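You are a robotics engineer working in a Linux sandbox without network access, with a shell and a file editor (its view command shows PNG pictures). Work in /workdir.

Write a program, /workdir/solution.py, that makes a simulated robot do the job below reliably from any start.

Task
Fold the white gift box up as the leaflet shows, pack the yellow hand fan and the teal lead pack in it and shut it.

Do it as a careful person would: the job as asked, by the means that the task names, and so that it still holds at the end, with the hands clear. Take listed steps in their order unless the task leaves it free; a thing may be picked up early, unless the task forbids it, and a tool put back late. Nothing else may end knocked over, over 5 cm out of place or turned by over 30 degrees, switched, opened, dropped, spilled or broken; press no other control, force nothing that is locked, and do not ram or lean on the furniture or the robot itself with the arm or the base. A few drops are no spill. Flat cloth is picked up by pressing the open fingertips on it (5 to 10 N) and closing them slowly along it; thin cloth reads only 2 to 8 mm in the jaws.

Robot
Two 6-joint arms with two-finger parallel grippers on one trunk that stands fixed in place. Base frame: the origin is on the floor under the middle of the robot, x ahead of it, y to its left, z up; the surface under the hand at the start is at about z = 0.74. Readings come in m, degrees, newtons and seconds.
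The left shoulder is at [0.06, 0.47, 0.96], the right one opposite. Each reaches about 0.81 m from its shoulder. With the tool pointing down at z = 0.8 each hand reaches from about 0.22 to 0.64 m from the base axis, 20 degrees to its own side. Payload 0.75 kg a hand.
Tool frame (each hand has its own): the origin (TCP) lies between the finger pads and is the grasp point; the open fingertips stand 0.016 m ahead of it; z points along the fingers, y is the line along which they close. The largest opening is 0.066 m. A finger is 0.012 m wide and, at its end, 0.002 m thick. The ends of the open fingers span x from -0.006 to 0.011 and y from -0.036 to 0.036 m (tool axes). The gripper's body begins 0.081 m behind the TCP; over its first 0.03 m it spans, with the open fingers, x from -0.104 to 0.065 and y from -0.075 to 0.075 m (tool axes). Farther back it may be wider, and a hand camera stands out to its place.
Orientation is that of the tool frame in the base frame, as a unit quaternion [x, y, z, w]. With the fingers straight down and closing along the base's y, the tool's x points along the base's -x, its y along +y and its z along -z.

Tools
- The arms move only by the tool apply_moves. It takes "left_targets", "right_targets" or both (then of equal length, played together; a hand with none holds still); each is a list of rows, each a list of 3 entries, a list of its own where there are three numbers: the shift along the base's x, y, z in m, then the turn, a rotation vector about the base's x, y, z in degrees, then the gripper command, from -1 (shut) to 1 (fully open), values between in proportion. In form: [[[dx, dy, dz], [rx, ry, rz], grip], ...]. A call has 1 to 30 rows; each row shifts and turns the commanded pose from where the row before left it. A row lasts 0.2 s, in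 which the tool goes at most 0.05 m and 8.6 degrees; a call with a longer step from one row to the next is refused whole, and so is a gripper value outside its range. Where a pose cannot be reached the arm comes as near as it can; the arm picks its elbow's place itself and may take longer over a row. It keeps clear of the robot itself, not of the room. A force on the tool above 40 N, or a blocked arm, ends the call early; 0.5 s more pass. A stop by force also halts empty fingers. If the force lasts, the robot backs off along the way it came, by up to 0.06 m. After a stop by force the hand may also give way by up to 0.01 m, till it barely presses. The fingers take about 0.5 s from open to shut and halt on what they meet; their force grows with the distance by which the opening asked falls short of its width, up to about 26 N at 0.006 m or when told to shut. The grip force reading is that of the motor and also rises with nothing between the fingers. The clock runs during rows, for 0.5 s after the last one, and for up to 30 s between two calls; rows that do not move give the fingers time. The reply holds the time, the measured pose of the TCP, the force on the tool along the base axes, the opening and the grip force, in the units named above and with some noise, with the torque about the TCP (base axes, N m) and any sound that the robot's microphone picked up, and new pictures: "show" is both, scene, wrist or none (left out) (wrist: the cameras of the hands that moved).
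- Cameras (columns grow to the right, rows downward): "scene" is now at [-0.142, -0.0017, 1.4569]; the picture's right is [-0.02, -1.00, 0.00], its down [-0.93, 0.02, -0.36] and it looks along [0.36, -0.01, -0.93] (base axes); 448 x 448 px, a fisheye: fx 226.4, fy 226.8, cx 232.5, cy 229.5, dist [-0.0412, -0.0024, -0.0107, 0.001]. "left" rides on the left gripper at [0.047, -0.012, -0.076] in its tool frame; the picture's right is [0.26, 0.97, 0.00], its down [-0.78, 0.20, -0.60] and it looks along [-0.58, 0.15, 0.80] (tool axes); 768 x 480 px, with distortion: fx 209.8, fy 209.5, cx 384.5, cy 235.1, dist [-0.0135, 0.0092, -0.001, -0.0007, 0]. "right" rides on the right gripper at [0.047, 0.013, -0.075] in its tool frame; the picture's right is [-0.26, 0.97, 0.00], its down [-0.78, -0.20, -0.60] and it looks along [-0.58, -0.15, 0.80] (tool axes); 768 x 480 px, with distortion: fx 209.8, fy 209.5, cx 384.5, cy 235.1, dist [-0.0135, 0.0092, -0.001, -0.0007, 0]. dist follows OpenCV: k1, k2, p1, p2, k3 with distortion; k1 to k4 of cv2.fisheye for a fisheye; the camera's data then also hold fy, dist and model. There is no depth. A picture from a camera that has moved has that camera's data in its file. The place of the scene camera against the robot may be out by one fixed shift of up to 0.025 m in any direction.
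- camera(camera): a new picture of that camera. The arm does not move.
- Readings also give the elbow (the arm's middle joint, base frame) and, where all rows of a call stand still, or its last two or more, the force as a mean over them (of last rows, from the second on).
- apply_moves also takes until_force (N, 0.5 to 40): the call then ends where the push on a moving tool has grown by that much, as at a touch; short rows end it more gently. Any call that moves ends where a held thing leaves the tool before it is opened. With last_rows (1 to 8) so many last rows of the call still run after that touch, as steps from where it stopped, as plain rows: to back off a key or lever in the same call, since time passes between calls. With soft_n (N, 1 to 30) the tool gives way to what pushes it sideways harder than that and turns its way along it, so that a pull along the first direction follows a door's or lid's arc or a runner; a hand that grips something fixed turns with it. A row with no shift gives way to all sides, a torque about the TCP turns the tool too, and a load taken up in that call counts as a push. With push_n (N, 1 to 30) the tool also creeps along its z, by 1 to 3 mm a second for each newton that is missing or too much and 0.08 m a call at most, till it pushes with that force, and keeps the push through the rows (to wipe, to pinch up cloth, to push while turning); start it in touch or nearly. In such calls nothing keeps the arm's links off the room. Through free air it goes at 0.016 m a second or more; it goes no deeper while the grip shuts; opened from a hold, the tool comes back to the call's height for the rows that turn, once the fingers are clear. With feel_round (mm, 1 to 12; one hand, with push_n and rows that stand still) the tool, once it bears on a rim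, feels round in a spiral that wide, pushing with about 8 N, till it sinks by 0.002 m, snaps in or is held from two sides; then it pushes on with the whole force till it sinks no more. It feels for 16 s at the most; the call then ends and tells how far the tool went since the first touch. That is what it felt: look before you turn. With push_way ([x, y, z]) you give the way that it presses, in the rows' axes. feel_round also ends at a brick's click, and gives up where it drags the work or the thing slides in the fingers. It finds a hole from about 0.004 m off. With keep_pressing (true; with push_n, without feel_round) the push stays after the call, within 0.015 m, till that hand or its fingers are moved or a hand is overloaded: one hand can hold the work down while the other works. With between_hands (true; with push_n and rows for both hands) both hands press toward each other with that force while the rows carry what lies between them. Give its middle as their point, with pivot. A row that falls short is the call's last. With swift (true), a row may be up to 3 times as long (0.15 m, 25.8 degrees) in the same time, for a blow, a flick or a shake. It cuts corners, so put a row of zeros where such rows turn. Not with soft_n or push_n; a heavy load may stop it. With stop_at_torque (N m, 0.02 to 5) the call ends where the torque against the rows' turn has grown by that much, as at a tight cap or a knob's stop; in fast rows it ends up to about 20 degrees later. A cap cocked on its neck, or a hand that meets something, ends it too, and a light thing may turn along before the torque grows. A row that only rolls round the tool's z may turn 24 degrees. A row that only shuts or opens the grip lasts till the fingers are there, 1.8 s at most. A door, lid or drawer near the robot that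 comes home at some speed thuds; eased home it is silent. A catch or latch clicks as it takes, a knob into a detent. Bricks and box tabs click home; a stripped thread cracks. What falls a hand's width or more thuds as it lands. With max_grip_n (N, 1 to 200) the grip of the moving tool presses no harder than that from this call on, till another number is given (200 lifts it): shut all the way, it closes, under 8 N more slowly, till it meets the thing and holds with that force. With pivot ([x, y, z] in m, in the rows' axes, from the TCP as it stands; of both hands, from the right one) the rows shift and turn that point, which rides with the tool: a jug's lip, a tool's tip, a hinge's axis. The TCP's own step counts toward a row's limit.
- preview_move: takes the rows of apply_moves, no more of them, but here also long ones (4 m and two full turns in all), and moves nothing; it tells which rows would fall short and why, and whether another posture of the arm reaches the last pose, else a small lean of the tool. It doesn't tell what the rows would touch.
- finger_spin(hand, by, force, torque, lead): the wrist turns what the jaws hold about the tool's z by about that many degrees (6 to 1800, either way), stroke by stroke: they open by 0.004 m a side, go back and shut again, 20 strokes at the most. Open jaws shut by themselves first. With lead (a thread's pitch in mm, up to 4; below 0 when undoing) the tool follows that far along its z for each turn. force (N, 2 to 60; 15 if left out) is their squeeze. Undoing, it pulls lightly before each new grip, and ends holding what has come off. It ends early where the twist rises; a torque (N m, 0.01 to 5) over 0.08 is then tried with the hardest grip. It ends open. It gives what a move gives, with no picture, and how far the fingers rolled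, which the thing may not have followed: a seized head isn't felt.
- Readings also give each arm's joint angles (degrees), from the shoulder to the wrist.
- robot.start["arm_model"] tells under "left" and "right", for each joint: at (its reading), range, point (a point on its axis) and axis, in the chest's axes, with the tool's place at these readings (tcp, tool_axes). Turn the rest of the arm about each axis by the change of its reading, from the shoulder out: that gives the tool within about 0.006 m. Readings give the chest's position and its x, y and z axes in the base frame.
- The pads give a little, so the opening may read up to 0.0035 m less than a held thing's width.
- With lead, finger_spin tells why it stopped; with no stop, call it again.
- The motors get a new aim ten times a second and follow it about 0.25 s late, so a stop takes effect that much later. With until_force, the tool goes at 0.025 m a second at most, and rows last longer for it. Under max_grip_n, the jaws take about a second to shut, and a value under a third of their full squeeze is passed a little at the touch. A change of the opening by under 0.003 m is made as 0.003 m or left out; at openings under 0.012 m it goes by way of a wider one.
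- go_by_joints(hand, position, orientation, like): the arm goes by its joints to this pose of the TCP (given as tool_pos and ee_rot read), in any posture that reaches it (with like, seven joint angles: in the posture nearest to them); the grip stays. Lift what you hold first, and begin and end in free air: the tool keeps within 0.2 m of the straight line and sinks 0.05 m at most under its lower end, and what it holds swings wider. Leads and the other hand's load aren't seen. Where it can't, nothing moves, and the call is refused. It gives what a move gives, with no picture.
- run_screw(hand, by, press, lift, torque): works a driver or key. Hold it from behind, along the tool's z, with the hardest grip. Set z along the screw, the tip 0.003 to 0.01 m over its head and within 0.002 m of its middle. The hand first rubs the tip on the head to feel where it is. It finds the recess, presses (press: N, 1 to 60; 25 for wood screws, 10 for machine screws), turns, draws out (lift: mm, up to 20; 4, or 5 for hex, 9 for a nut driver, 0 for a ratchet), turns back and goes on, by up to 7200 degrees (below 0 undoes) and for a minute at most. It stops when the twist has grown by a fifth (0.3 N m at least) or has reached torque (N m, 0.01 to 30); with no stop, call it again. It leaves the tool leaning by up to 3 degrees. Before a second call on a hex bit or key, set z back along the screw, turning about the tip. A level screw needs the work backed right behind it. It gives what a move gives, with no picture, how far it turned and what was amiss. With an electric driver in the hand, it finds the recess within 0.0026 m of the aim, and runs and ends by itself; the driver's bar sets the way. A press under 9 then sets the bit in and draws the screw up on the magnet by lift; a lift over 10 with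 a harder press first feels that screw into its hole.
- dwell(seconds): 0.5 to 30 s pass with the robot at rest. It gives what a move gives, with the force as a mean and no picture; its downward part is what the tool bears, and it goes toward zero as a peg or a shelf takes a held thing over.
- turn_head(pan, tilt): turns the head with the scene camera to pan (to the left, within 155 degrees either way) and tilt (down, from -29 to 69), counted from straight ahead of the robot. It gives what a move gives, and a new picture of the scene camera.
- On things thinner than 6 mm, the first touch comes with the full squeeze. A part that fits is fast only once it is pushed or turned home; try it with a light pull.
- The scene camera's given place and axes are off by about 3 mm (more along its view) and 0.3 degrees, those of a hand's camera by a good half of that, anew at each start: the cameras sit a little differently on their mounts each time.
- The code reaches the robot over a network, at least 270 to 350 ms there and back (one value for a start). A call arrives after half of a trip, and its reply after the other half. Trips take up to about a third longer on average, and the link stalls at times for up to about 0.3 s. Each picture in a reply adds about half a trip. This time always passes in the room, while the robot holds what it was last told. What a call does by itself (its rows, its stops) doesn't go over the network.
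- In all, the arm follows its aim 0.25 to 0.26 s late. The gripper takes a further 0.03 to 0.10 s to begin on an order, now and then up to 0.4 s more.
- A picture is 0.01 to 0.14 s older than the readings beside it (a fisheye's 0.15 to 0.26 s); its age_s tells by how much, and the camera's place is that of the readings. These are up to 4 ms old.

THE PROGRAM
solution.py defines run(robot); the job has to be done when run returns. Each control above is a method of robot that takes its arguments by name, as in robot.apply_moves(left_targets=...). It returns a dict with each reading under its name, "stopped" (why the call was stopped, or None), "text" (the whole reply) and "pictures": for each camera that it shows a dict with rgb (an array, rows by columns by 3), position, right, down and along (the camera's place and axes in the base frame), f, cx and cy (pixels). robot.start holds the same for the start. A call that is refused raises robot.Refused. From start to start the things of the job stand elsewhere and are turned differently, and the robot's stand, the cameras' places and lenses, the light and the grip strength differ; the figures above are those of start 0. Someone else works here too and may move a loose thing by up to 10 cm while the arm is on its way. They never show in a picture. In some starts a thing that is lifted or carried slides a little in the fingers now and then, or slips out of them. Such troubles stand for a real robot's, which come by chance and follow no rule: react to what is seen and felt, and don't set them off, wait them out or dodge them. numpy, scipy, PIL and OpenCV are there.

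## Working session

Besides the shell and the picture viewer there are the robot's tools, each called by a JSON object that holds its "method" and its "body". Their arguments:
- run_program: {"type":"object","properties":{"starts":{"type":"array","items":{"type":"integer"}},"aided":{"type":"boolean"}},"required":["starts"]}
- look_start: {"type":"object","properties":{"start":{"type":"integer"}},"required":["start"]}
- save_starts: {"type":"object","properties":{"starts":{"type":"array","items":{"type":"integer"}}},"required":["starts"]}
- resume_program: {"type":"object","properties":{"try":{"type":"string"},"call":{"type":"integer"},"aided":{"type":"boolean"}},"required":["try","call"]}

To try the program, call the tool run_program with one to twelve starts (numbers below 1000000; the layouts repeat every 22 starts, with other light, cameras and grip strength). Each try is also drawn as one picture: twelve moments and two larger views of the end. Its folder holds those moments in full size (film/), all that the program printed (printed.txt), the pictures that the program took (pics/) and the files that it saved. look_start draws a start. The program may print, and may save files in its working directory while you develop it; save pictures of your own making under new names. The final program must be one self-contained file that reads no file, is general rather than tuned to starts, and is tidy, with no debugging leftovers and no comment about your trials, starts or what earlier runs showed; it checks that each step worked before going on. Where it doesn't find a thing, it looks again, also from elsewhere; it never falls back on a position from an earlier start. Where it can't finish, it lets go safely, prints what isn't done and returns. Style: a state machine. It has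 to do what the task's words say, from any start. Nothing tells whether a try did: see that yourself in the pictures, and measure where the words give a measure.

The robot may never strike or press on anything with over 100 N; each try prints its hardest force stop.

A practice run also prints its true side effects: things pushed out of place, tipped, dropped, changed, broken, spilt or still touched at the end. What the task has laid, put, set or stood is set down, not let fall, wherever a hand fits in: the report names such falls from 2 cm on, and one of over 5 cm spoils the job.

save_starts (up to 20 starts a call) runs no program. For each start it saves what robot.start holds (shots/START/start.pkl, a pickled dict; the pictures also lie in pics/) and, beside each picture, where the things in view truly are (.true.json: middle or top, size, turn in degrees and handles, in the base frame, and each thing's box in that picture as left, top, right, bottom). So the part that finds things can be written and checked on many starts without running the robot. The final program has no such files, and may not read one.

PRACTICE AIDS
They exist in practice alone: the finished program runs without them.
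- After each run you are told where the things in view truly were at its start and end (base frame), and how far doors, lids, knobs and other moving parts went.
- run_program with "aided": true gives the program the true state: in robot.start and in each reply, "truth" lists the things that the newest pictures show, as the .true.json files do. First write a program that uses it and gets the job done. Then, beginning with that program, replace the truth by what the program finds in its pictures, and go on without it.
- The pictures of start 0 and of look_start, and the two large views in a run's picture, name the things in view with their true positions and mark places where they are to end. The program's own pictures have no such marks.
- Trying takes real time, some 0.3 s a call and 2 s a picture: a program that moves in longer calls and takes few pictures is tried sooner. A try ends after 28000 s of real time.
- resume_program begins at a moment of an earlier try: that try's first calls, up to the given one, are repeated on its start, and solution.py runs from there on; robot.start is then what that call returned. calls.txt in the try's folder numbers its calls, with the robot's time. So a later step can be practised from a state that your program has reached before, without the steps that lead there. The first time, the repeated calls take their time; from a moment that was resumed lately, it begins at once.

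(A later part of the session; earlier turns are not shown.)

```bash
cd /workdir && cat dev/p4_move.py dev/p7_pack.py dev/p3t_things.py dev/dbg.py
```

```text
# ---------------------------------------------------------------- moving

class Trouble(Exception):
    """A step did not go as it should."""


class Pose:
    """Middle of the fingertips, tool axes, opening of the jaws, and the force that the tips are to exert."""

    def __init__(self, tip, axes, gap=0.0, force=(0, 0, 0)):
        self.tip, self.axes, self.gap, self.force = np.array(tip, float), axes, gap, np.array(force, float)

    def but(self, by=(0, 0, 0), **changes):
        pose = Pose(**{**vars(self), **changes})
        pose.tip = pose.tip + by
        return pose

    def turned(self, centre, vector):
        R = to_matrix(vector)
        return Pose(centre + R @ (self.tip - centre), R @ self.axes, self.gap, R @ self.force)

    def toward(self, goal, share):
        turn = to_matrix(to_vector(goal.axes @ self.axes.T) * share)
        return Pose(self.tip + (goal.tip - self.tip) * share, turn @ self.axes,
                    self.gap + (goal.gap - self.gap) * share, self.force + (goal.force - self.force) * share)

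    def joints(self, hand, near=None):
        return inverse(hand, self.tip - self.axes @ TIP, self.axes, near)


def levers(hand, q):
    """Torque about each joint (N m) for each newton at the fingertips."""
    elbow, wrist, R, axes = chain(hand, q)
    tip = wrist + R @ (TIP + [0, 0, WRIST])
    return np.cross(axes, tip - np.array([shoulder(hand)] * 2 + [elbow] + [wrist] * 3)) / 1000


class Arms:
    """Moves the fingertips to true poses, allowing for the soft joints and the errors of their readings."""

    STIFFNESS = np.radians([43, 265, 227, 10, 37, 10])      # of the joints, in N m a degree

    def __init__(self, robot):
        self.robot, self.reply, self.sight = robot, robot.start, Sight()
        self.aim = {hand: self.read_pose(hand) for hand in HANDS}
        self.goal = {hand: self.pose(hand) for hand in HANDS}
        self.lean = {hand: np.zeros(6) for hand in HANDS}
        self.trim = {hand: np.zeros(6) for hand in HANDS}
        self.clicks = 0

    def call(self, control, **arguments):
        try:
            reply = getattr(self.robot, control)(**arguments)
        except self.robot.Refused as refusal:
            raise Trouble(f'{control} was refused: {refusal}') from refusal
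        self.reply = {**self.reply, 'pictures': {}, **reply}
        self.clicks += sum(line.count('click') for line in reply['text'].splitlines() if line.startswith('heard'))
        return self.reply

    def read_pose(self, hand):
        return np.array(self.reply[hand + '_tool_pos']) * 1000, Rotation.from_quat(self.reply[hand + '_ee_rot']).as_matrix()

    def offsets(self, hand):
        return self.sight.error[hand][:6]

    def joints(self, hand):
        q = joint_readings(self.reply, hand)
        exact = inverse(hand, *self.read_pose(hand), q)
        return (q if exact is None or np.abs(exact - q).max() > 2 else exact) + self.offsets(hand)

    def gap(self, hand):
        return self.reply[hand + '_width'] * 1000

    def pose(self, hand):
        p, R = forward(hand, self.joints(hand))
        return Pose(p + R @ TIP, R, self.gap(hand))

    def solve(self, hand, pose, near):
        """The joint angles for a pose that are next to `near`, with the wrist's spin kept off its stop."""
        q = pose.joints(hand, near)
        if q is None:
            raise Trouble(f'the {hand} hand cannot reach {pose.tip.round()}')
        q[5] = np.clip(near[5] + wrap(q[5] - near[5]), *(self.offsets(hand)[5] + np.array([-1, 1]) * SPIN_LIMIT))
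        return q

    def goal_joints(self, hand):
        return self.solve(hand, self.goal[hand], self.joints(hand))

    def jump(self, hand, pose):
        """Goes to a pose by the joints, which also puts the robot's aim and ours in step again."""
        q = self.solve(hand, pose, self.joints(hand))
        p, R = self._aim(hand, pose, q)
        self.call('go_by_joints', hand=hand, position=(p / 1000).tolist(), orientation=Rotation.from_matrix(R).as_quat().tolist(),
                  like=np.insert(q - self.offsets(hand), 2, 0).tolist())
        self.aim[hand], self.goal[hand] = (p, R), pose

    def _aim(self, hand, pose, q):
        aim = motor_aim(hand, q - self.offsets(hand), self.lean[hand]) + self.trim[hand]
        return forward(hand, aim + levers(hand, q) @ pose.force / self.STIFFNESS)

    def _row(self, hand, pose, q):
        """The row that takes the aim on to pose, and the joints there."""
        after = self.solve(hand, pose, q)
        self.lean[hand] = np.clip(self.lean[hand] + (after - q) / 0.04, -1, 1)
        p, R = self._aim(hand, pose, after)
        shift, turn = p - self.aim[hand][0], to_vector(R @ self.aim[hand][1].T)
        if np.linalg.norm(shift) + np.linalg.norm(turn) < 1e-6:
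            shift, turn = np.zeros(3), np.zeros(3)
        share = min(1, 49 / (np.linalg.norm(shift) + 1e-9), 8.5 / (np.linalg.norm(turn) + 1e-9))
        self.aim[hand] = (self.aim[hand][0] + shift * share, to_matrix(turn * share) @ self.aim[hand][1])
        return [(shift * share / 1000).tolist(), (turn * share).tolist(), float(np.clip(pose.gap / 33 - 1, -1, 1))], after

    def _steps(self, paths, step, turn):
        """The poses of each hand from row to row."""
        paths = {hand: [self.goal[hand]] + (path if isinstance(path, list) else [path]) for hand, path in paths.items()}
        steps = []
        for i in range(1, max(map(len, paths.values()))):
            legs = {hand: (path[min(i, len(path)) - 1], path[min(i, len(path) - 1)]) for hand, path in paths.items()}
            count = 1 + int(max(max(np.linalg.norm(b.tip - a.tip) / step, np.linalg.norm(b.force - a.force) / 4,
                                    np.linalg.norm(to_vector(b.axes @ a.axes.T)) / turn) for a, b in legs.values()) - 1e-6)
            steps += [{hand: a.toward(b, k / count) for hand, (a, b) in legs.items()} for k in range(1, count + 1)]
        return steps

    def move(self, paths, step=30, turn=7, rest=0, show='none', sliding=False, **options):
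        """Takes each hand in paths through its poses, by at most step mm and turn degrees in 0.2 s.

        One jolt on the way is borne with. With sliding, card may also slip out of the jaws."""
        steps, jolts = self._steps(paths, step, turn), 0
        if any(pose.joints(hand) is None for poses in steps for hand, pose in poses.items()):
            raise Trouble('a pose is out of reach')
        steps += steps[-1:] * rest
        while steps:
            targets = {}
            for hand in paths:
                q, targets[hand + '_targets'] = self.goal_joints(hand), []
                for poses in steps[:30]:
                    row, q = self._row(hand, poses[hand], q)
                    targets[hand + '_targets'].append(row)
                    self.goal[hand] = poses[hand]
            self.call('apply_moves', show=show if len(steps) <= 30 else 'none', **targets, **options)
            why = self.reply['stopped'] or ('a pose is out of reach' if 'out of reach' in self.reply['text'] else '')
            if not why:
                steps = steps[30:]
                continue
            self.recover(paths)
            jolts += 'force' in why
            row = re.search(r'row (\d+)', why)
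            if not row or not (sliding if 'left the tool' in why else 'force' in why and jolts < 2):
                raise Trouble(why)
            steps = steps[min(int(row.group(1)), len(steps) - 1):]

    def recover(self, moved):
        """After a stop, which makes both arms go slack: those that moved stay put, the other takes up its goal again."""
        goals = {hand: self.pose(hand).but(gap=self.goal[hand].gap) if hand in moved else self.goal[hand] for hand in HANDS}
        for hand in sorted(HANDS, key=lambda hand: hand in moved):
            self.jump(hand, goals[hand])

    def shortfall(self, hand):
        return self.goal_joints(hand) - self.joints(hand)

    def settle(self, *hands):
        """In free air: nudges the joints that friction has caught off their goal, and learns what they still fall short by."""
        caught = [hand for hand in hands if np.linalg.norm(self.goal[hand].tip - self.pose(hand).tip) > 3]
        for hand in caught:
            short = self.shortfall(hand)
            self.lean[hand] = np.where(np.abs(short) > 0.12, np.sign(short), self.lean[hand])
        if caught:
            self.move({hand: self.goal[hand] for hand in caught}, rest=2)
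        for hand in hands:
            self.trim[hand] = self.trim[hand] + 0.7 * np.clip(self.shortfall(hand), -0.5, 0.5)

    def view(self, camera):
        if camera not in self.reply['pictures']:
            self.call('camera', camera=camera)
        view = View(camera, self.reply)
        view.locate(self.sight.error[camera])
        return view



# ---------------------------------------------------------------- packing

GRIPPER_CORNERS = np.array([(x, s * y, -z) for s in (1, -1) for x, y, z in (
    (-104, 22, 104), (65, 22, 88), (-33, 75, 94), (28, 75, 94), (-32, 56, 66), (32, 56, 66))])
LOW, HIGH = 18, 102     # how high a thing is carried over the table, and over the box's walls


def strain(hand, pose):
    """How ill a pose suits the arm: a wrist near its stop or straight, a stretched elbow, or a gripper near the trunk."""
    q = pose.joints(hand)
    if q is None:
        return 1000
    corners = pose.tip + GRIPPER_CORNERS @ pose.axes.T
    room = np.hypot(np.maximum(corners[:, 0] - TRUNK_X, 0), np.maximum(corners[:, 2] - TRUNK_Z, 0)).min()
    return abs(q[5]) / 10 + 5 * np.maximum([2 * (abs(q[5]) - 160), 45 - q[2], 18 - q[4], 2 * (26 - room)], 0).sum()


class Grip:
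    """A hand's way to hold a thing that lies at `place`: which way round (flip, 1 or -1), and leaning how far outward."""

    def __init__(self, hand, thing, place, flip, away):
        self.hand, self.thing, self.place, self.away = hand, thing, place, away
        self.axes = to_matrix(rot_z(-place[2]) @ Y * away) @ tool_axes(lean(0, -10), Y * flip)
        self.tip = thing.grip + 25 * abs(self.axes[2, 1]) * UP

    def pose(self, place, gap=0, rise=0, cant=(0, 0, 0)):
        R = rot_z(place[2])
        return Pose([place[0], place[1], TABLE + rise] + R @ self.tip, R @ to_matrix(cant) @ self.axes, gap)


def best_grip(thing, place, goals, cant):
    """Of the ways to hold a thing and the goals to set it down at, those that suit the arm best."""
    def awkwardness(way):
        grip, goal = way
        return 3 * grip.away + strain(hand, grip.pose(grip.place)) + strain(hand, grip.pose(goal, cant=cant))

    hand = 'left' if place[1] > 0 else 'right'
    grips = [Grip(hand, thing, place + [0, 0, turn], flip, away) for turn in thing.yaws for flip in (1, -1) for away in (0, 12, 22)]
    return min(((grip, goal) for grip in grips for goal in goals), key=awkwardness)


class Packing(Folding):

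    def __init__(self, robot):
        super().__init__(robot)
        self.places = {}    # where each thing was last seen or put
        self.load = None    # the grip on the thing that is carried

    def seek(self, thing):
        """Where a thing lies, as the cameras see it from one place or another."""
        for x, y, spin in ((330, 380, 0), (380, 160, 0), (460, 480, 45), (330, 300, 90)):
            self.travel({hand: lookout(hand, x, y * s, 230, spin) for hand, s in SIDE.items()})
            quality, place = max((find_thing(thing, self.view(camera)) for camera in CAMERAS), key=lambda find: find[0])
            if quality > 0.45:
                return place
        raise Trouble(f'the {thing.name} is nowhere to be seen')

    def locate(self, thing):
        if thing not in self.places:
            self.places[thing] = self.seek(thing)
        return self.places[thing]

    def lies_still(self, grip, slack):
        """Has the hand's camera find the thing, and tells whether it lies where the grip expects it."""
        thing = grip.thing
        quality, seen = find_thing(thing, self.view(grip.hand), grip.place)
        if quality < 0.25:
            self.places.pop(thing, None)
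            return False
        turn = wrap((seen[2] - grip.place[2]) * len(thing.yaws)) / len(thing.yaws)
        shift = np.linalg.norm(seen[:2] - grip.place[:2])
        self.places[thing] = grip.place = np.array([*seen[:2], grip.place[2] + turn])
        return shift < slack and abs(turn) < slack

    def take(self, thing, goals, cant=(0, 0, 0)):
        """Picks a thing up so that it can be set down at one of the goals. Gives the grip and that goal."""
        for _ in range(8):
            grip, goal = best_grip(thing, self.locate(thing), goals, cant)
            hand, above = grip.hand, grip.pose(grip.place, OPEN, 62)
            now = self.goal[hand]
            if np.linalg.norm(above.tip - now.tip) > 45 or np.linalg.norm(to_vector(above.axes @ now.axes.T)) > 25:
                self.travel({hand: above})
            else:
                self.move({hand: above}, rest=2)
            if not self.lies_still(grip, 7):
                continue
            self.move({hand: grip.pose(grip.place, OPEN, 45)})
            self.settle(hand)
            if not self.lies_still(grip, 6):
                continue
            self.move({hand: [grip.pose(grip.place, gap) for gap in (thing.width + 26, 0)]}, step=12, rest=4)
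            if self.holds(grip):
                self.load = grip
                del self.places[thing]
                return grip, goal
            self.move({hand: [grip.pose(grip.place, OPEN, rise) for rise in (0, 0, 62)]}, step=15)
        raise Trouble(f'the {thing.name} could not be picked up')

    def holds(self, grip):
        return abs(self.gap(grip.hand) - grip.thing.width) < 7

    def bear(self, grip, path, **options):
        """Moves a held thing, and makes sure that it is still in the jaws."""
        self.move({grip.hand: path}, **options)
        if not self.holds(grip):
            raise Trouble(f'the {grip.thing.name} has slipped out of the jaws')

    def fetch(self, grip, goal):
        """Carries a thing low over the table, turning it the way that the wrist can go."""
        hand, place = grip.hand, grip.place
        before, after = (grip.pose(at).joints(hand) for at in (place, goal))
        if after is None:
            raise Trouble('a pose is out of reach')
        turn, turned = wrap(goal[2] - place[2]), SIDE[hand] * (after - before) @ [-1, 0, 0, 0, 0, 1]
        end = [*goal[:2], place[2] + turn + 360 * round((turned - turn) / 360)]
        self.bear(grip, grip.pose(place, 0, LOW), step=8)
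        self.bear(grip, [grip.pose(stage, 0, LOW) for stage in np.linspace(place, end, 7)[1:]], step=25)

    def lower(self, grip, pose):
        """Lowers a thing toward a pose till it is borne, which is sooner if it has slid in the jaws. Gives the pose reached."""
        for rise in (11, 5, 0):
            self.bear(grip, pose.but(rise * UP), step=5, rest=1)
            early = self.pose(grip.hand).tip[2] - self.goal[grip.hand].tip[2]
            if early > 2.5:
                return pose.but((rise + early) * UP)
        return pose

    def release(self, grip, pose):
        """Opens the jaws a little, and draws them back along the fingers and up."""
        pose = pose.but(gap=self.gap(grip.hand) + 10)
        self.move({grip.hand: pose}, rest=2)
        self.load = None
        back = pose.but(-35 * pose.axes[:, 2])
        self.move({grip.hand: [back, within_reach(grip.hand, back.but(65 * UP))]}, step=15, rest=1)

    def put_down(self, grip, place):
        self.settle(grip.hand)
        self.release(grip, self.lower(grip, grip.pose(place, 0, 1)))
        self.places[grip.thing] = place

    def in_the_way(self, thing):
        """Whether a thing lies where the hands will work, or where the blank passes on its way to the middle."""
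        place = self.locate(thing)
        points = np.vstack(thing.solids(place))
        swept = any((np.abs(box.local(points)[:, :2]) < [80, 295]).all(1).any() for box in self.box.on_the_way(MIDDLE, 6))
        return swept or np.abs(points[:, 1]).min() < thing.clear or place[0] < TRUNK_X + 130

    def clear_table(self):
        for thing in filter(self.in_the_way, THINGS):
            y = np.sign(self.places[thing][1]) * (thing.clear + 55)
            grip, goal = self.take(thing, [np.array([420, y, yaw]) for yaw in (0, 180)])
            self.fetch(grip, goal)
            self.put_down(grip, goal)

    def in_box(self, x, y, yaw):
        return np.array([*self.box.point(x, y, 0)[:2], self.box.place[2] + yaw])

    def pack(self, thing):
        grip, bed = self.take(thing, [self.in_box(*thing.bed)], thing.cant)
        hand, beside = grip.hand, self.in_box(0, 260 * SIDE[grip.hand], thing.bed[2])

        def at(place, rise):
            return grip.pose(place, 0, rise + CARD + thing.prop, thing.cant)

        self.fetch(grip, beside)
        self.bear(grip, [at(beside, HIGH), within_reach(hand, at(bed, HIGH))], step=35)
        self.settle(hand)
        self.bear(grip, [at(bed, 40), at(bed, 18)], step=12, rest=1)
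        pose = self.lower(grip, at(bed, 0))
        if thing.nudge:
            pose = pose.but(self.box.axes @ X * thing.nudge)
            self.bear(grip, pose, step=4, rest=2)
        self.release(grip, pose)
        self.confirm()


# ---------------------------------------------------------------- the things to pack
# A thing's frame: origin on the table under its middle, x along it (the fan's toward the end of its handle).

def is_yellow(c):
    """Colours here are relative to the mat's."""
    return (c[..., 0] > 1.7 * c[..., 1]) & (c[..., 2] < 0.88 * c[..., 1]) & (c[..., 1] > 0.55)


def is_teal(c):
    red, blue = c[..., 0] / (c[..., 1] + 0.01) - 1, c[..., 2] / (c[..., 1] + 0.01) - 1
    return (blue > 0.14) & (blue < 0.45) & (blue > 0.5 * red) & (red > 0.05) & (c[..., 1] > 0.9)


def block(*ends):
    """Corners of a block from its ends, each as x, half width, bottom and top."""
    return np.array([(x, y, z) for x, half, *heights in ends for y in (-half, half) for z in heights], float)


def drum(centre, tilt, *rings):
    """Points round a drum from its rings, each as height along the axis and radius."""
    a = np.arange(0, 360, 20)
    return np.vstack([np.c_[r * cos(a), r * sin(a), np.full(len(a), h)] for h, r in rings]) @ rot_y(tilt).T + centre


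@dataclass(eq=False)
class Thing:
    name: str
    colour: Callable
    parts: list     # convex solids
    yaws: tuple     # turns after which it looks the same
    grip: tuple     # where the fingertips go
    width: float    # across the jaws
    clear: float    # how far from the middle of the table it is out of the way
    bed: tuple      # its place in the box: x, y, yaw
    prop: float     # how high over the floor it is let go
    cant: tuple     # how it is tipped then
    nudge: float    # how far it is pushed toward the back wall, to leave room for the flap

    def solids(self, place):
        return [part @ rot_z(place[2]).T + [place[0], place[1], TABLE] for part in self.parts]


# The pack lies across the box, and the handle of the head-heavy fan rests on it.
LEAD_PACK = Thing('lead pack', is_teal, [block((-45, 12, 0, 22), (45, 12, 0, 22))], yaws=(0, 180),
                  grip=(0, 0, 7), width=23, clear=320, bed=(1, 56, 180), prop=3, cant=(-14, 0, 0), nudge=10)
HAND_FAN = Thing('hand fan', is_yellow, [drum((-58.6, 0, 33.5), 13, (-27.5, 27), (27.5, 30)), block((-32, 16, 12, 42), (78, 16, 0, 25))],
                 yaws=(0,), grip=(-4, 0, 14), width=33, clear=400, bed=(5, 0, 90), prop=8, cant=(0, -11, 0), nudge=0)
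THINGS = (LEAD_PACK, HAND_FAN)
TABLE_XS, TABLE_YS = np.arange(170, 660, 3.0), np.arange(-660, 660, 3.0)


def outline_sum(solids, view, evidence):
    """The sum of the evidence within the outline of the solids, and the outline's area, in pixels."""
    hulls = [view.pixels(solid) for solid in solids]
    corner = np.floor(np.vstack(hulls).min(0)) - 1
    size = np.clip(np.ceil(np.vstack(hulls).max(0)) + 2 - corner, 1, 600).astype(int)
    zoom = int(np.clip(240 // size.max(), 1, 6))
    mask = np.zeros(size[::-1] * zoom, np.uint8)
    for hull in hulls:
        points = np.clip(((hull - corner + 0.5) * zoom - 0.5) * 16, -20000, 20000).astype(np.int32)
        cv2.fillConvexPoly(mask, cv2.convexHull(points), 1, shift=4)
    mask = cv2.resize(mask.astype(np.float32), tuple(size), interpolation=cv2.INTER_AREA)
    window = cv2.warpAffine(evidence, np.c_[np.eye(2), -corner], tuple(size), flags=cv2.INTER_NEAREST)
    return float((mask * window).sum()), float(mask.sum())


def climb(score, place):
    """Shifts and turns a place, in ever smaller steps, for as long as its score grows."""
    best = score(place)
    for size in (12, 6, 3, 1.5, 0.7):
        for _ in range(10):
            steps = np.vstack([rot_z(place[2]).T * [1, 1, 0.8], [[-sin(place[2]), cos(place[2]), turn] for turn in (1, -1)]]) * size
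            tries = place + np.vstack([steps, -steps])
            scores = list(map(score, tries))
            if max(scores) <= best:
                break
            best, place = max(scores), tries[int(np.argmax(scores))]
    return place


def find_thing(thing, view, near=None):
    """How well a picture shows a thing (up to 1), and its place (x, y, yaw); with near, it is sought only round there."""
    coloured = thing.colour(view.rgb / view.mat).astype(np.float32)
    evidence = np.where(coloured, 1, -1.0 * is_mat(view.rgb)).astype(np.float32)
    x, y = np.meshgrid(TABLE_XS, TABLE_YS, indexing='ij')
    pixels = np.clip(view.pixels(np.stack([x, y, np.full_like(x, TABLE + 20)], -1)), -50, 2000).astype(np.float32)
    blob = cv2.remap(coloured, pixels[..., 0], pixels[..., 1], cv2.INTER_NEAREST) > 0
    if near is not None:
        blob &= np.hypot(x - near[0], y - near[1]) < 240
    _, labels = cv2.connectedComponents(cv2.dilate(blob.astype(np.uint8), np.ones((5, 5))))
    sizes = np.bincount(labels[blob], minlength=1)
    if sizes.max() < 40:
        return 0, None

    def score(place):
        return outline_sum(thing.solids(place), view, evidence)[0]

    middle = np.c_[x[blob], y[blob]][labels[blob] == sizes.argmax()].mean(0)
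    starts = sorted((np.array([*middle, yaw]) for yaw in range(0, 360 // len(thing.yaws), 20)), key=score)
    place = max((climb(score, start) for start in starts[-5:]), key=score)
    if place[0] > TABLE_XS[-1]:
        return 0, None
    solids = thing.solids(place)
    within, area = outline_sum(solids, view, coloured)
    spilt = outline_sum([1.5 * solid - 0.5 * solid.mean(0) for solid in solids], view, coloured)[0] - within
    return (score(place) - spilt) / (area + 1), place


import pickle,time,traceback,sys,base64
np.set_printoptions(precision=1,suppress=True,linewidth=200)
def short(n): return n if ' ' not in n else ''.join(w[0] for w in n.split())
TN={'back wall':'back','front wall':'front','lid':'lid','tuck flap':'flap'}
for _h in HANDS:
    for a,b in(('front ear','front ear'),('back ear','back ear'),('lid wing','wing'),('outer wall','outer'),('wall top','top'),('inner wall','inner')): TN[_h+' '+a]=_h+' '+b
def caller():
    f=sys._getframe(2); n=[]
    while f and len(n)<2:
        if f.f_code.co_name[0]not in'_<' and f.f_code.co_name not in('move','call','view','body','run','run_path','act','go_aside','inspect','roof_angles','lies_still','pinches'): n.append(f.f_code.co_name[:10])
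        f=f.f_back
    return '<'.join(n)
OUT=[]; M=[]
def log(*a): OUT.append(' '.join(map(str,a)))
Plain=Job; _ft=find_thing; _print=print
def find_thing(t,v,near=None):
    q,p=_ft(t,v,near); m=M[0]; tr=[x for k,x in m.tt.items() if t.name.split()[-1] in k]
    log('  . seen',t.name,v.name,'%.2f'%q,p,'err %s'%(p[:2]-m.gauge[:2]-np.array(tr[0]['centre'][:2])*1000) if tr and p is not None else ''); return q,p
def print(*a): log('>>',*a); _print(*a)
class Job(Plain):
    KEEP=('aim','lean','trim','clicks','latched','near','far','creased','tf','tb','tt','gauge')
    def __init__(s,robot):
        s.n0=0; s.log=[]; s.tag=''; s.tf={}; s.tb=None; s.last={}; s.tt={}; s.gauge=np.zeros(3); M[:]=[s]; s.hook=None
        Plain.__init__(s,robot); s.t0=time.time(); s.truth(robot.start)
        if 'STATE' in globals(): s.restore(*STATE)
        body(s)
    @property
    def n(s): return s.n0+len(s.log)
    def truth(s,r):
        for t in r.get('truth') or []:
            n=t['name'].replace('white gift box','').strip(); s.tt[n]=t
            if 'now' in t: s.tf[TN.get(n,n)]=t['now']
            if n=='': s.tb=(round(t['centre'][0]*1000),round(t['centre'][1]*1000),t['yaw']+90,t.get('tilt'))
    def changes(s):
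        now={short(k):round(v) for k,v in s.tf.items()}; now['box']=s.tb
        for n,t in s.tt.items():
            if 'fan' in n or 'pack' in n: now[n.split()[-1]]=tuple(round(c*1000) for c in t['centre'])+(round(t['yaw']),round(t.get('tilt') or 0))
        d={k:v for k,v in now.items() if (s.last.get(k) is None or np.abs(np.array(v[:5],float)-s.last[k]).max()>1.5 if k in('box','fan','pack') else abs(v-s.last.get(k,0))>1)}; s.last.update(d)
        return ' '.join('%s=%s'%kv for kv in sorted(d.items())).replace(', ',',')
    def call(s,control,**a):
        s.tag=caller()
        if s.hook: s.hook(s,control,a)
        r=Plain.call(s,control,**a); s.truth(r)
        s.log.append(dict(tag=s.tag,control=control,r=r,goal={h:vars(g) for h,g in s.goal.items()},error=dict(s.sight.error),tf=dict(s.tf),tb=s.tb,tt=dict(s.tt),n=s.n+1,gauge=s.gauge,state=pickle.dumps(s.state())))
        snd=[l for l in r['text'].split('\n') if 'sound' in l or 'click' in l or 'hear' in l or 'reach' in l]
        if snd or r['stopped']: log('  !!',s.n,r['stopped'],snd)
        return r
    def move(s,paths,**k):
        Plain.move(s,paths,**k); c=s.changes() if s.tb else ''; t=''
        for h in paths:
            if s.box is None: break
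            p=s.pose(h); e=(p.tip-s.goal[h].tip)@s.mirror(h)
            if 'travel' not in s.tag or np.abs(e).max()>6: t+=' %s e%s'%(h[0],e.round().astype(int))+(' w%.1f'%p.gap if s.goal[h].gap<10 and p.gap>.3 else '')
        if t or c: log('#%d'%s.n,s.tag+t,'|',c)
    def pinches(s,h):
        ok=Plain.pinches(s,h)
        if not ok: log('  . MISSED',caller())
        return ok
    def roof_angles(s):
        r=Plain.roof_angles(s); log('  . roof %.0f %.0f'%r); return r
    def tell(s,what):
        b=s.box
        if s.log: s.log[-1]['state']=pickle.dumps(s.state())
        log('  '+what,s.n,'t%.0f'%s.reply['time_s'],b.place.round(),'err %s'%(b.place-s.gauge-s.tb[:3]) if s.tb else '',' '.join('%s=%.0f'%(short(f),a)+('/%.0f'%s.tf[f] if f in s.tf else '') for f,a in b.folds.items() if abs(a)>5 and f not in s.latched))
    def fit(s,views,box,*a,**k):
        n=Plain.fit(s,views,box,*a,**k); s.fits=getattr(s,'fits',[])[-2:]+[(n,box,views)]; return n
    def look(s,*a,**k): Plain.look(s,*a,**k); s.tell('look(%d)'%s.fits[-1][0])
    def inspect(s,cameras,*a,**k):
        s.fits=[]; Plain.inspect(s,cameras,*a,**k); O=Outlines(s.fits[0][2])
        s.tell('insp(%s)'%' '.join('%d+%d%s'%(n,O.score(b),'*'*(b is s.box)) for n,b,_ in s.fits))
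    def state(s):
        d={k:getattr(s,k) for k in s.KEEP}
        d.update(goal={h:vars(g) for h,g in s.goal.items()},error=s.sight.error,box=s.box and vars(s.box),plan=s.plan and vars(s.plan),same=s.box is s.plan,places={t.name:p for t,p in s.places.items()}); return d
    def restore(s,blob,n):
        d=pickle.loads(base64.b64decode(blob)); s.n0=n
        s.goal={h:Pose(**g) for h,g in d['goal'].items()}; s.sight.error=d['error']; s.box=Box(**d['box']); s.plan=s.box if d.get('same',1) else Box(**d['plan'])
        vars(s).update({k:d[k] for k in s.KEEP if k in d}); s.places={t:d['places'][t.name] for t in THINGS if d['places'].get(t.name) is not None}; s.changes()
        if 'latched' not in d: s.latched={f for f,a in s.box.folds.items() if a==90 and f not in('lid','flap') and 'wing' not in f}
    def done(s):
        if s.log: s.log[-1]['state']=pickle.dumps(s.state())
        pickle.dump(s.log,open('log.pkl','wb')); open('dbg.txt','w').write('\n'.join(OUT)+'\n'); _print('n%d'%s.n,'real %.0f'%(time.time()-s.t0),s.tb,'lid=%.0f'%s.tf.get('lid',0))
_fit=Sight.fit
def fit_logged(s,*a,**k):
    n=_fit(s,*a,**k)
    if k.get('learn'):
        m=M[0]; m.gauge=a[1].place-m.tb[:3] if m.tb else m.gauge; log('  survey',n,a[1].place,'gauge',m.gauge)
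    return n
Sight.fit=fit_logged
def wrap_state(name,action):
    def act(job):
        log('==',name,job.n,'t%.0f'%job.reply['time_s'])
        if job.log: job.log[-1]['state']=pickle.dumps(job.state())
        return action(job)
    return act
for _k,(_a,*_r) in list(STATES.items()): STATES[_k]=(wrap_state(_k,_a),*_r)
def begin(state,until=None):
    STATES['find the box']=(lambda job:state,None,None)
    if until: STATES[until]=(STATES[until][0],None,STATES[until][2])
_run=run
def run(robot):
    try: _run(robot)
    except Exception: print(traceback.format_exc().strip().split('\n')[-1][:200],[f.name+':%d'%f.lineno for f in traceback.extract_tb(sys.exc_info()[2])][1:])
    finally: M[0].done()
```

```bash
cd /workdir && ls runs/076_start42 runs/076_start42/film && ls runs/076_start42/pics | tail -40 && cat runs/076_start42/printed.txt && grep -n "^==" runs/076_start42/dbg.txt
```

```text
runs/076_start42:
calls.txt
dbg.txt
film
film.png
log.pkl
pics
printed.txt
solution.py

runs/076_start42/film:
00_0s.png
01_38s.png
02_73s.png
03_116s.png
04_168s.png
05_238s.png
06_374s.png
07_512s.png
08_668s.png
09_737s.png
10_797s.png
11_882s.png
344_left.json
344_left.png
345_right.json
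345_right.png
365_scene.json
365_scene.png
366_left.json
366_left.png
367_right.json
367_right.png
370_scene.json
370_scene.png
371_left.json
371_left.png
372_right.json
372_right.png
390_scene.json
390_scene.png
391_left.json
391_left.png
392_right.json
392_right.png
395_scene.json
395_scene.png
396_left.json
396_left.png
397_right.json
397_right.png
416_scene.json
416_scene.png
417_left.json
417_left.png
418_right.json
418_right.png
422_scene.json
422_scene.png
423_left.json
423_left.png
424_right.json
424_right.png
Trouble in "tuck the flap in": the lid is stuck.
Trouble in "tuck the flap in": the lid is stuck.
Trouble in "tuck the flap in": the lid is stuck.
Trouble in "tuck the flap in": the lid is stuck.
Not done: tuck the flap in, press the lid shut.
n395 real 1266 (370, 12, 2.0, 0) lid=5
1:== find the box 0 t0
4:== clear the table 7 t18
37:== centre the flat box 43 t83
57:== fold the back wall 67 t141
94:== fold the front wall 110 t238
112:== turn in the back ears 133 t297
122:== turn in the front ears 144 t332
131:== squeeze the front ears 155 t366
135:== fold the left side 162 t386
178:== fold the right side 208 t495
208:== pack the lead pack 240 t573
225:== pack the hand fan 260 t610
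241:== fold the wings in 278 t648
247:== swing the lid over 285 t668
260:== tuck the flap in 297 t699
281:== return to the lid 321 t737
284:== tuck the flap in 323 t749
306:== return to the lid 346 t785
309:== tuck the flap in 348 t796
330:== return to the lid 372 t834
334:== tuck the flap in 375 t846
```

```bash
cd /workdir && sed -n 208,305p runs/076_start42/dbg.txt | cut -c1-200; echo; awk '/== pack the lead/,0' runs/076_start41/dbg.txt | cut -c1-200
```

```text
== pack the lead pack 240 t573
  . seen lead pack right 0.77 [ 420.4 -374.6  180.5] err [-1.1 -0.2]
#243 take<pack r e[ 0  1 -1] | 
  . seen lead pack right 0.78 [ 420.1 -374.2  180.4] err [-1.3  0.2]
#245 take<pack r e[-1 -2 -2] w22.6 | 
#246 bear<fetch r e[-2 -1 -2] w22.6 | pack=(424,-370,768,1,1)
#247 bear<fetch r e[-2 -1 -1] w22.6 | pack=(413,-247,769,3,1)
#248 bear<pack r e[-3  0 -3] w22.6 | pack=(393,65,856,3,13)
#249 settle<pack r e[-3 -1 -2] w22.6 | 
#250 bear<pack r e[-1  0 -1] w22.6 | pack=(396,66,774,4,14)
#251 bear<lower r e[-1  1 -1] w22.6 | pack=(396,65,767,3,14)
#252 bear<lower r e[-1  2 -3] w22.6 | pack=(395,64,759,3,13)
#253 bear<lower r e[-1  2 -1] w22.6 | pack=(395,64,756,3,14)
#254 bear<pack r e[-1 -1 -1] w22.6 | box=(400,14,3.0,0) pack=(405,67,756,4,14)
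#255 release<pack r e[-1 -1 -2] | pack=(404,70,753,4,0)
#256 release<pack r e[-1  0  3] | pack=(404,66,753,3,0)
  insp(189+14168* 186+14167) 260 t610 [397.  10.   2.] err [ 0.4 -0.9 -0.7] lid=-83/-83 lw=90/81 rw=100/88
== pack the hand fan 260 t610
  . seen hand fan left 0.71 [416.3 453.3   0.8] err [ 0.8 -2.2]
#263 take<pack l e[0 0 0] | 
  . seen hand fan left 0.68 [417.  453.2   0.6] err [ 1.5 -2.3]
#265 take<pack l e[-2 -1 -2] w33.5 | fan=(419,456,774,-1,0)
#266 bear<fetch l e[-1 -1 -2] w33.5 | fan=(419,456,791,-1,1)
#267 bear<fetch l e[-1  3 -1] w33.5 | fan=(387,281,792,91,1)
#268 bear<pack l e[-1  1 -4] w33.5 | fan=(405,16,885,90,12)
#269 settle<pack l e[-1  0 -4] w33.5 | 
#270 bear<pack l e[-1  1 -1] w33.5 | fan=(406,15,804,91,11)
#271 bear<lower l e[1 0 0] w33.5 | fan=(407,15,798,91,12)
#272 bear<lower l e[1 0 0] w33.5 | fan=(407,15,792,91,12)
#273 bear<lower l e[1 0 0] w33.5 | fan=(407,15,787,91,12)
#274 release<pack l e[ 1  0 -1] | 
#275 release<pack l e[ 0 -1  5] | 
  insp(197+12433* 197+12436) 278 t648 [397.  10.   2.] err [ 0.2 -0.8 -0.5] lid=-83/-83 lw=95/81 rw=97/88
== fold the wings in 278 t648
#280 fold_wings l e[1 2 0] r e[0 2 0] | back=91 box=(402,15,3.0,0) fan=(409,16,786,92,11) lid=-68 lw=162 pack=(406,67,753,4,0) rw=159
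#281 fold_wings l e[2 2 2] r e[2 1 1] | box=(384,6,1.0,0) fan=(389,7,786,90,11) pack=(388,58,753,2,0)
#282 fold_wings l e[2 1 0] r e[1 1 0] | lid=-37
#283 unclamp_wi<fold_wings l e[ 1 -1  1] | lw=93
  look(373) 285 t668 [378.   3.   1.] err [-1.8  0.3  0. ] lid=-35/-37 lw=90/93 rw=160/159
== swing the lid over 285 t668
#286 swing_lid l e[ 0 -1  1] | 
#287 swing_lid l e[ 1  1 -4] w0.8 | box=(381,5,0.0,1) fan=(387,7,787,89,11) pack=(386,57,754,1,1)
#288 unclamp_wi<swing_lid r e[1 0 1] | box=(383,6,1.0,0) rw=91
#289 hold_rim<swing_lid r e[ 1  0 -1] | front=90 pack=(388,58,753,2,0)
#290 hold_rim<swing_lid r e[-3  0 -5] | flap=2 ri=88 rt=93
#291 swing_lid l e[-1  0 -2] w0.8 | flap=15 lid=-13
#292 swing_lid l e[ 0  0 -1] w0.8 | fan=(389,5,787,88,12) flap=44 lid=8
#293 swing_lid l e[ 0  2 -2] w0.8 | flap=69 lid=23 pack=(390,56,753,1,0)
#294 swing_lid l e[-1  1 -2] w0.8 | box=(385,4,0.0,0) flap=91 lid=32
#295 swing_lid l e[ 0  1 -4] w0.8 | flap=68 lid=24
#296 swing_lid l e[ 0  1 -3] w0.8 | flap=52 lid=17
#297 swing_lid l e[-1  0 -2] | flap=46 lid=9
== tuck the flap in 297 t699
  look(320) 300 t699 [379.   0.  -1.] err [-2.9 -0.2 -1.2] lid=8/9 flap=51/46 lw=90/93 rw=90/91
#301 tuck_flap l e[-1  1 -5] | 
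#302 settle<tuck_flap l e[ 1 -1  3] | 
#303 tuck_flap l e[ 0  1 -4] | flap=49 lid=11
#304 tuck_flap l e[-1  1 -1] | lid=14
#305 tuck_flap l e[-1  1 -3] | lid=26
#306 tuck_flap l e[ 0  3 -2] | flap=52 lid=36
#307 tuck_flap l e[ 2  4 -5] | flap=77 lid=38
#308 tuck_flap l e[ 4  6 -4] | back=89 flap=97 lid=41
#309 tuck_flap l e[ 6  6 -6] | flap=117
  . roof 126 125
#310 tuck_flap l e[4 2 5] | flap=119
#311 tuck_flap l e[ 9  2 10] | flap=122
#312 tuck_flap l e[13  2 16] | flap=126
  . roof 128 130
>> Trouble in "tuck the flap in": the lid is stuck.
#315 back_off<regroup l e[-2  1  0] r e[-1 -2  2] | box=(385,6,2.0,0) fan=(390,5,786,90,11) flap=116 lid=36 pack=(388,57,753,3,0) ri=86 rw=93
#316 back_off<regroup l e[-2  1 -3] r e[ 2 -2  1] | back=91 flap=79 lid=25 rw=91
#317 travel<back_off | flap=74
  insp(377+9947 262+9399 528+15897*) 321 t737 [382.   3.   2.] err [ 0.2 -0.9  0.1] lid=13/12 flap=66/74 lw=95/93 rw=89/91
== return to the lid 321 t737
#322 hold_rim<return_to_ r e[1 0 0] | lid=12
#323 hold_rim<return_to_ r e[-4  2 -5] | fan=(389,6,788,91,12) pack=(387,58,755,3,1)
== tuck the flap in 323 t749
  look(372) 326 t749 [379.   2.   2.] err [-1.3 -1.1 -1.1] lid=13/12 flap=68/74 lw=95/93 rw=89/91
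#327 tuck_flap l e[ 0  1 -3] | box=(383,7,3.0,0)
#328 tuck_flap l e[ 0  0 -1] | 
#329 tuck_flap l e[-2  0 -1] | 
#330 tuck_flap l e[0 1 0] | fan=(388,6,786,91,12) lid=16
#331 tuck_flap l e[ 1  3 -1] | flap=76 lid=23 pack=(385,58,753,4,0)
#332 tuck_flap l e[ 2  3 -4] | flap=92 lid=26
#333 tuck_flap l e[ 7  9 -7] | flap=111
#334 tuck_flap l e[10  8 -6] | flap=127 lid=30
  . roof 123 128
#335 tuck_flap l e[1 1 2] | flap=125 lid=37
#336 tuck_flap l e[6 2 5] | flap=129
#337 tuck_flap l e[11  3 12] | flap=132
  . roof 131 133
>> Trouble in "tuck the flap in": the lid is stuck.
  !! 339 stopped (left hand): the held thing left the tool; the commanded pose is now the measured one []
#340 back_off<regroup l e[1 0 1] r e[1 0 3] | back=88 flap=125 lid=35 rw=93
#341 back_off<regroup l e[  0   1 -13] r e[1 1 2] | back=91 flap=90 lid=30 rw=91
#342 travel<back_off l e[ -1   3 -13] | box=(377,13,0.0,0) fan=(382,12,786,88,11) flap=79 lid=12 pack=(382,64,753,1,0)
#343 settle<travel l e[ -1   3 -12] | 
  insp(330+8693 221+10869 485+14788*) 346 t785 [374.   9.  -0.] err [ 0.9 -0.6 -0.2] lid=12/12 flap=76/79 lw=90/92 rw=91/90

== pack the lead pack 253 t584
  . seen lead pack right 0.88 [ 312.6 -409.5  151.8] err [-3.9  1.7]
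#256 take<pack r e[-1  1 -1] | 
  . seen lead pack right 0.87 [ 312.1 -409.4  151.8] err [-4.3  1.8]
#258 take<pack r e[-2 -2  0] w22.4 | 
#259 bear<fetch r e[-3  0 -2] w22.4 | pack=(319,-407,763,152,2)
#260 bear<fetch r e[-2 -1  0] w22.4 | pack=(375,-261,765,-1,2)
#261 bear<pack r e[-3  4  2] w22.4 | pack=(376,50,858,-1,14)
#262 settle<pack r e[-3  2  2] w22.4 | 
#263 bear<pack r e[-3  1  0] w22.4 | pack=(377,54,772,-1,15)
#264 bear<lower r e[-3  2 -4] w22.4 | box=(383,-2,0.0,0) pack=(376,53,761,-1,14)
#265 bear<lower r e[-3  1 -2] w22.4 | pack=(377,54,758,-1,15)
#266 bear<lower r e[-3  1  2] w22.4 | pack=(377,54,756,-1,15)
#267 bear<pack r e[-4 -2  2] w22.4 | pack=(386,56,756,-1,14)
#268 release<pack r e[-3 -1  0] | pack=(386,58,753,0,0)
#269 release<pack r e[-4  0  1] | pack=(386,53,753,2,0)
  insp(204+14976* 204+14976) 272 t627 [379.  -7.  -1.] err [-0.4  0.6 -0.8] lid=-87/-86 lw=95/89 rw=93/81
== pack the hand fan 272 t627
  . seen hand fan left 1.11 [420.8 456.6 179.9] err [5.3 0.8]
#275 take<pack l e[ 1  0 -1] | 
  . seen hand fan left 1.42 [420.1 457.  179.7] err [4.7 1.2]
#277 take<pack l e[-2  2  2] w33.2 | fan=(419,463,774,179,0)
#278 bear<fetch l e[-6  1 -1] w33.2 | fan=(416,462,788,179,1)
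#279 bear<fetch l e[-4  5  1] w33.2 | fan=(381,264,791,89,0)
#280 bear<pack l e[-4  4 -4] w33.2 | fan=(385,0,879,89,14)
#281 settle<pack l e[-3  3 -4] w33.2 | 
#282 bear<pack l e[-2  1 -1] w33.2 | fan=(387,-3,798,89,15)
#283 bear<lower l e[-2  1  0] w33.2 | fan=(387,-3,792,89,15)
#284 bear<lower l e[-2  1  2] w33.2 | fan=(388,-2,789,89,13)
#285 bear<lower l e[-2  1  4] w33.2 | fan=(388,-2,786,89,11)
#286 release<pack l e[-1  1  2] | 
#287 release<pack l e[0 2 3] | 
  insp(199+13392* 200+13392) 290 t664 [379.  -6.  -1.] err [-0.2  0.7 -0.8] lid=-87/-86 lw=95/89 rw=93/81
== fold the wings in 290 t664
#293 fold_wings l e[ 0  2 -1] r e[ 0  1 -1] | back=91 box=(387,-2,0.0,0) fan=(391,-2,786,90,11) lid=-67 lw=162 pack=(388,53,753,2,0) rw=162
#294 fold_wings l e[-1  1 -2] r e[ 1  2 -1] | box=(383,1,1.0,0) fan=(387,1,786,91,11) pack=(383,56,753,4,0)
#295 fold_wings l e[0 1 0] r e[ 1  2 -2] | box=(383,2,1.0,2) fan=(384,2,789,91,11) lid=-40 pack=(382,57,755,3,2)
#296 unclamp_wi<fold_wings l e[-1  0  0] | lw=93
  look(369) 298 t684 [376.  -1.   1.] err [-3.4  1.5  0.1] lid=-33/-40 lw=90/93 rw=160/163
== swing the lid over 298 t684
#299 swing_lid l e[-1  0 -1] | 
#300 swing_lid l e[ 0  2 -1] w0.9 | flap=2
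#301 unclamp_wi<swing_lid r e[-1 -1  0] | rw=95
#302 hold_rim<swing_lid r e[ 0  0 -2] | 
#303 hold_rim<swing_lid r e[-5  1 -4] | fan=(382,2,789,91,12) lid=-42 pack=(381,58,757,4,3) ri=86 rt=94
#304 swing_lid l e[-1 -1  1] w0.9 | box=(385,2,0.0,2) fan=(385,1,788,89,12) flap=16 lid=-16 pack=(385,56,756,2,2)
#305 swing_lid l e[-3  0  0] w0.9 | flap=43 lid=8
#306 swing_lid l e[-3  0  0] w0.9 | flap=68 lid=21
#307 swing_lid l e[-3  0 -1] w0.9 | fan=(387,-1,787,89,12) flap=91 lid=30 pack=(387,55,755,2,1)
#308 swing_lid l e[-2  0 -3] w0.9 | box=(386,0,0.0,1) flap=68 lid=22
#309 swing_lid l e[-2  0 -2] w0.9 | flap=52 lid=16
#310 swing_lid l e[-2  1  0] | flap=46 lid=8
== tuck the flap in 310 t715
  look(462) 313 t715 [379.  -5.  -1.] err [-2.7  0.4 -1.4] lid=10/8 flap=48/46 lw=90/93 rw=90/94
#314 tuck_flap l e[2 3 4] | 
#315 settle<tuck_flap l e[ 2  2 -1] | pack=(386,55,753,2,1)
#316 tuck_flap l e[ 2 -1  4] | 
#317 tuck_flap l e[ 1 -1  5] | lid=10
#318 tuck_flap l e[ 0 -1  4] | flap=49 lid=22
#319 tuck_flap l e[3 0 4] | flap=54 lid=32
#320 tuck_flap l e[3 0 1] | flap=74 lid=36
#321 tuck_flap l e[6 2 4] | back=89 flap=95 lid=38
#322 tuck_flap l e[8 2 3] | flap=109 lid=36
  . roof 119 116
#323 tuck_flap l e[3 1 5] | flap=112 lid=40
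#324 tuck_flap l e[3 0 6] | lid=48
#325 tuck_flap l e[2 0 3] | lid=59
  . roof 145 119
#326 tuck_flap l e[-1  0  3] | back=91 flap=106 lid=65 rt=96
#327 tuck_flap r e[-1  2 -2] | 
== press the lid shut 327 t745
#328 press_lid l e[-1  1  0] | flap=102 lid=74
#329 press_lid l e[-2  2 -1] | flap=95 lid=85
#330 press_lid l e[-1  5 -3] | flap=88 lid=91
#331 press_lid l e[-2  5 -4] | 
#333 press_lid l e[1 3 3] | 
  insp(313+5847* 313+5790 310+5959) 337 t762 [381.  -5.  -1.] err [-0.9  0.2 -0.8] lid=105/92 flap=90/88 lw=90/93 rw=90/94
  look(307) 341 t771 [382.  -6.  -1.] err [ 0.3 -0.6 -0.9] lid=113/92 flap=90/88 lw=90/93 rw=90/94
>> Done: the box is folded, packed and shut.
```

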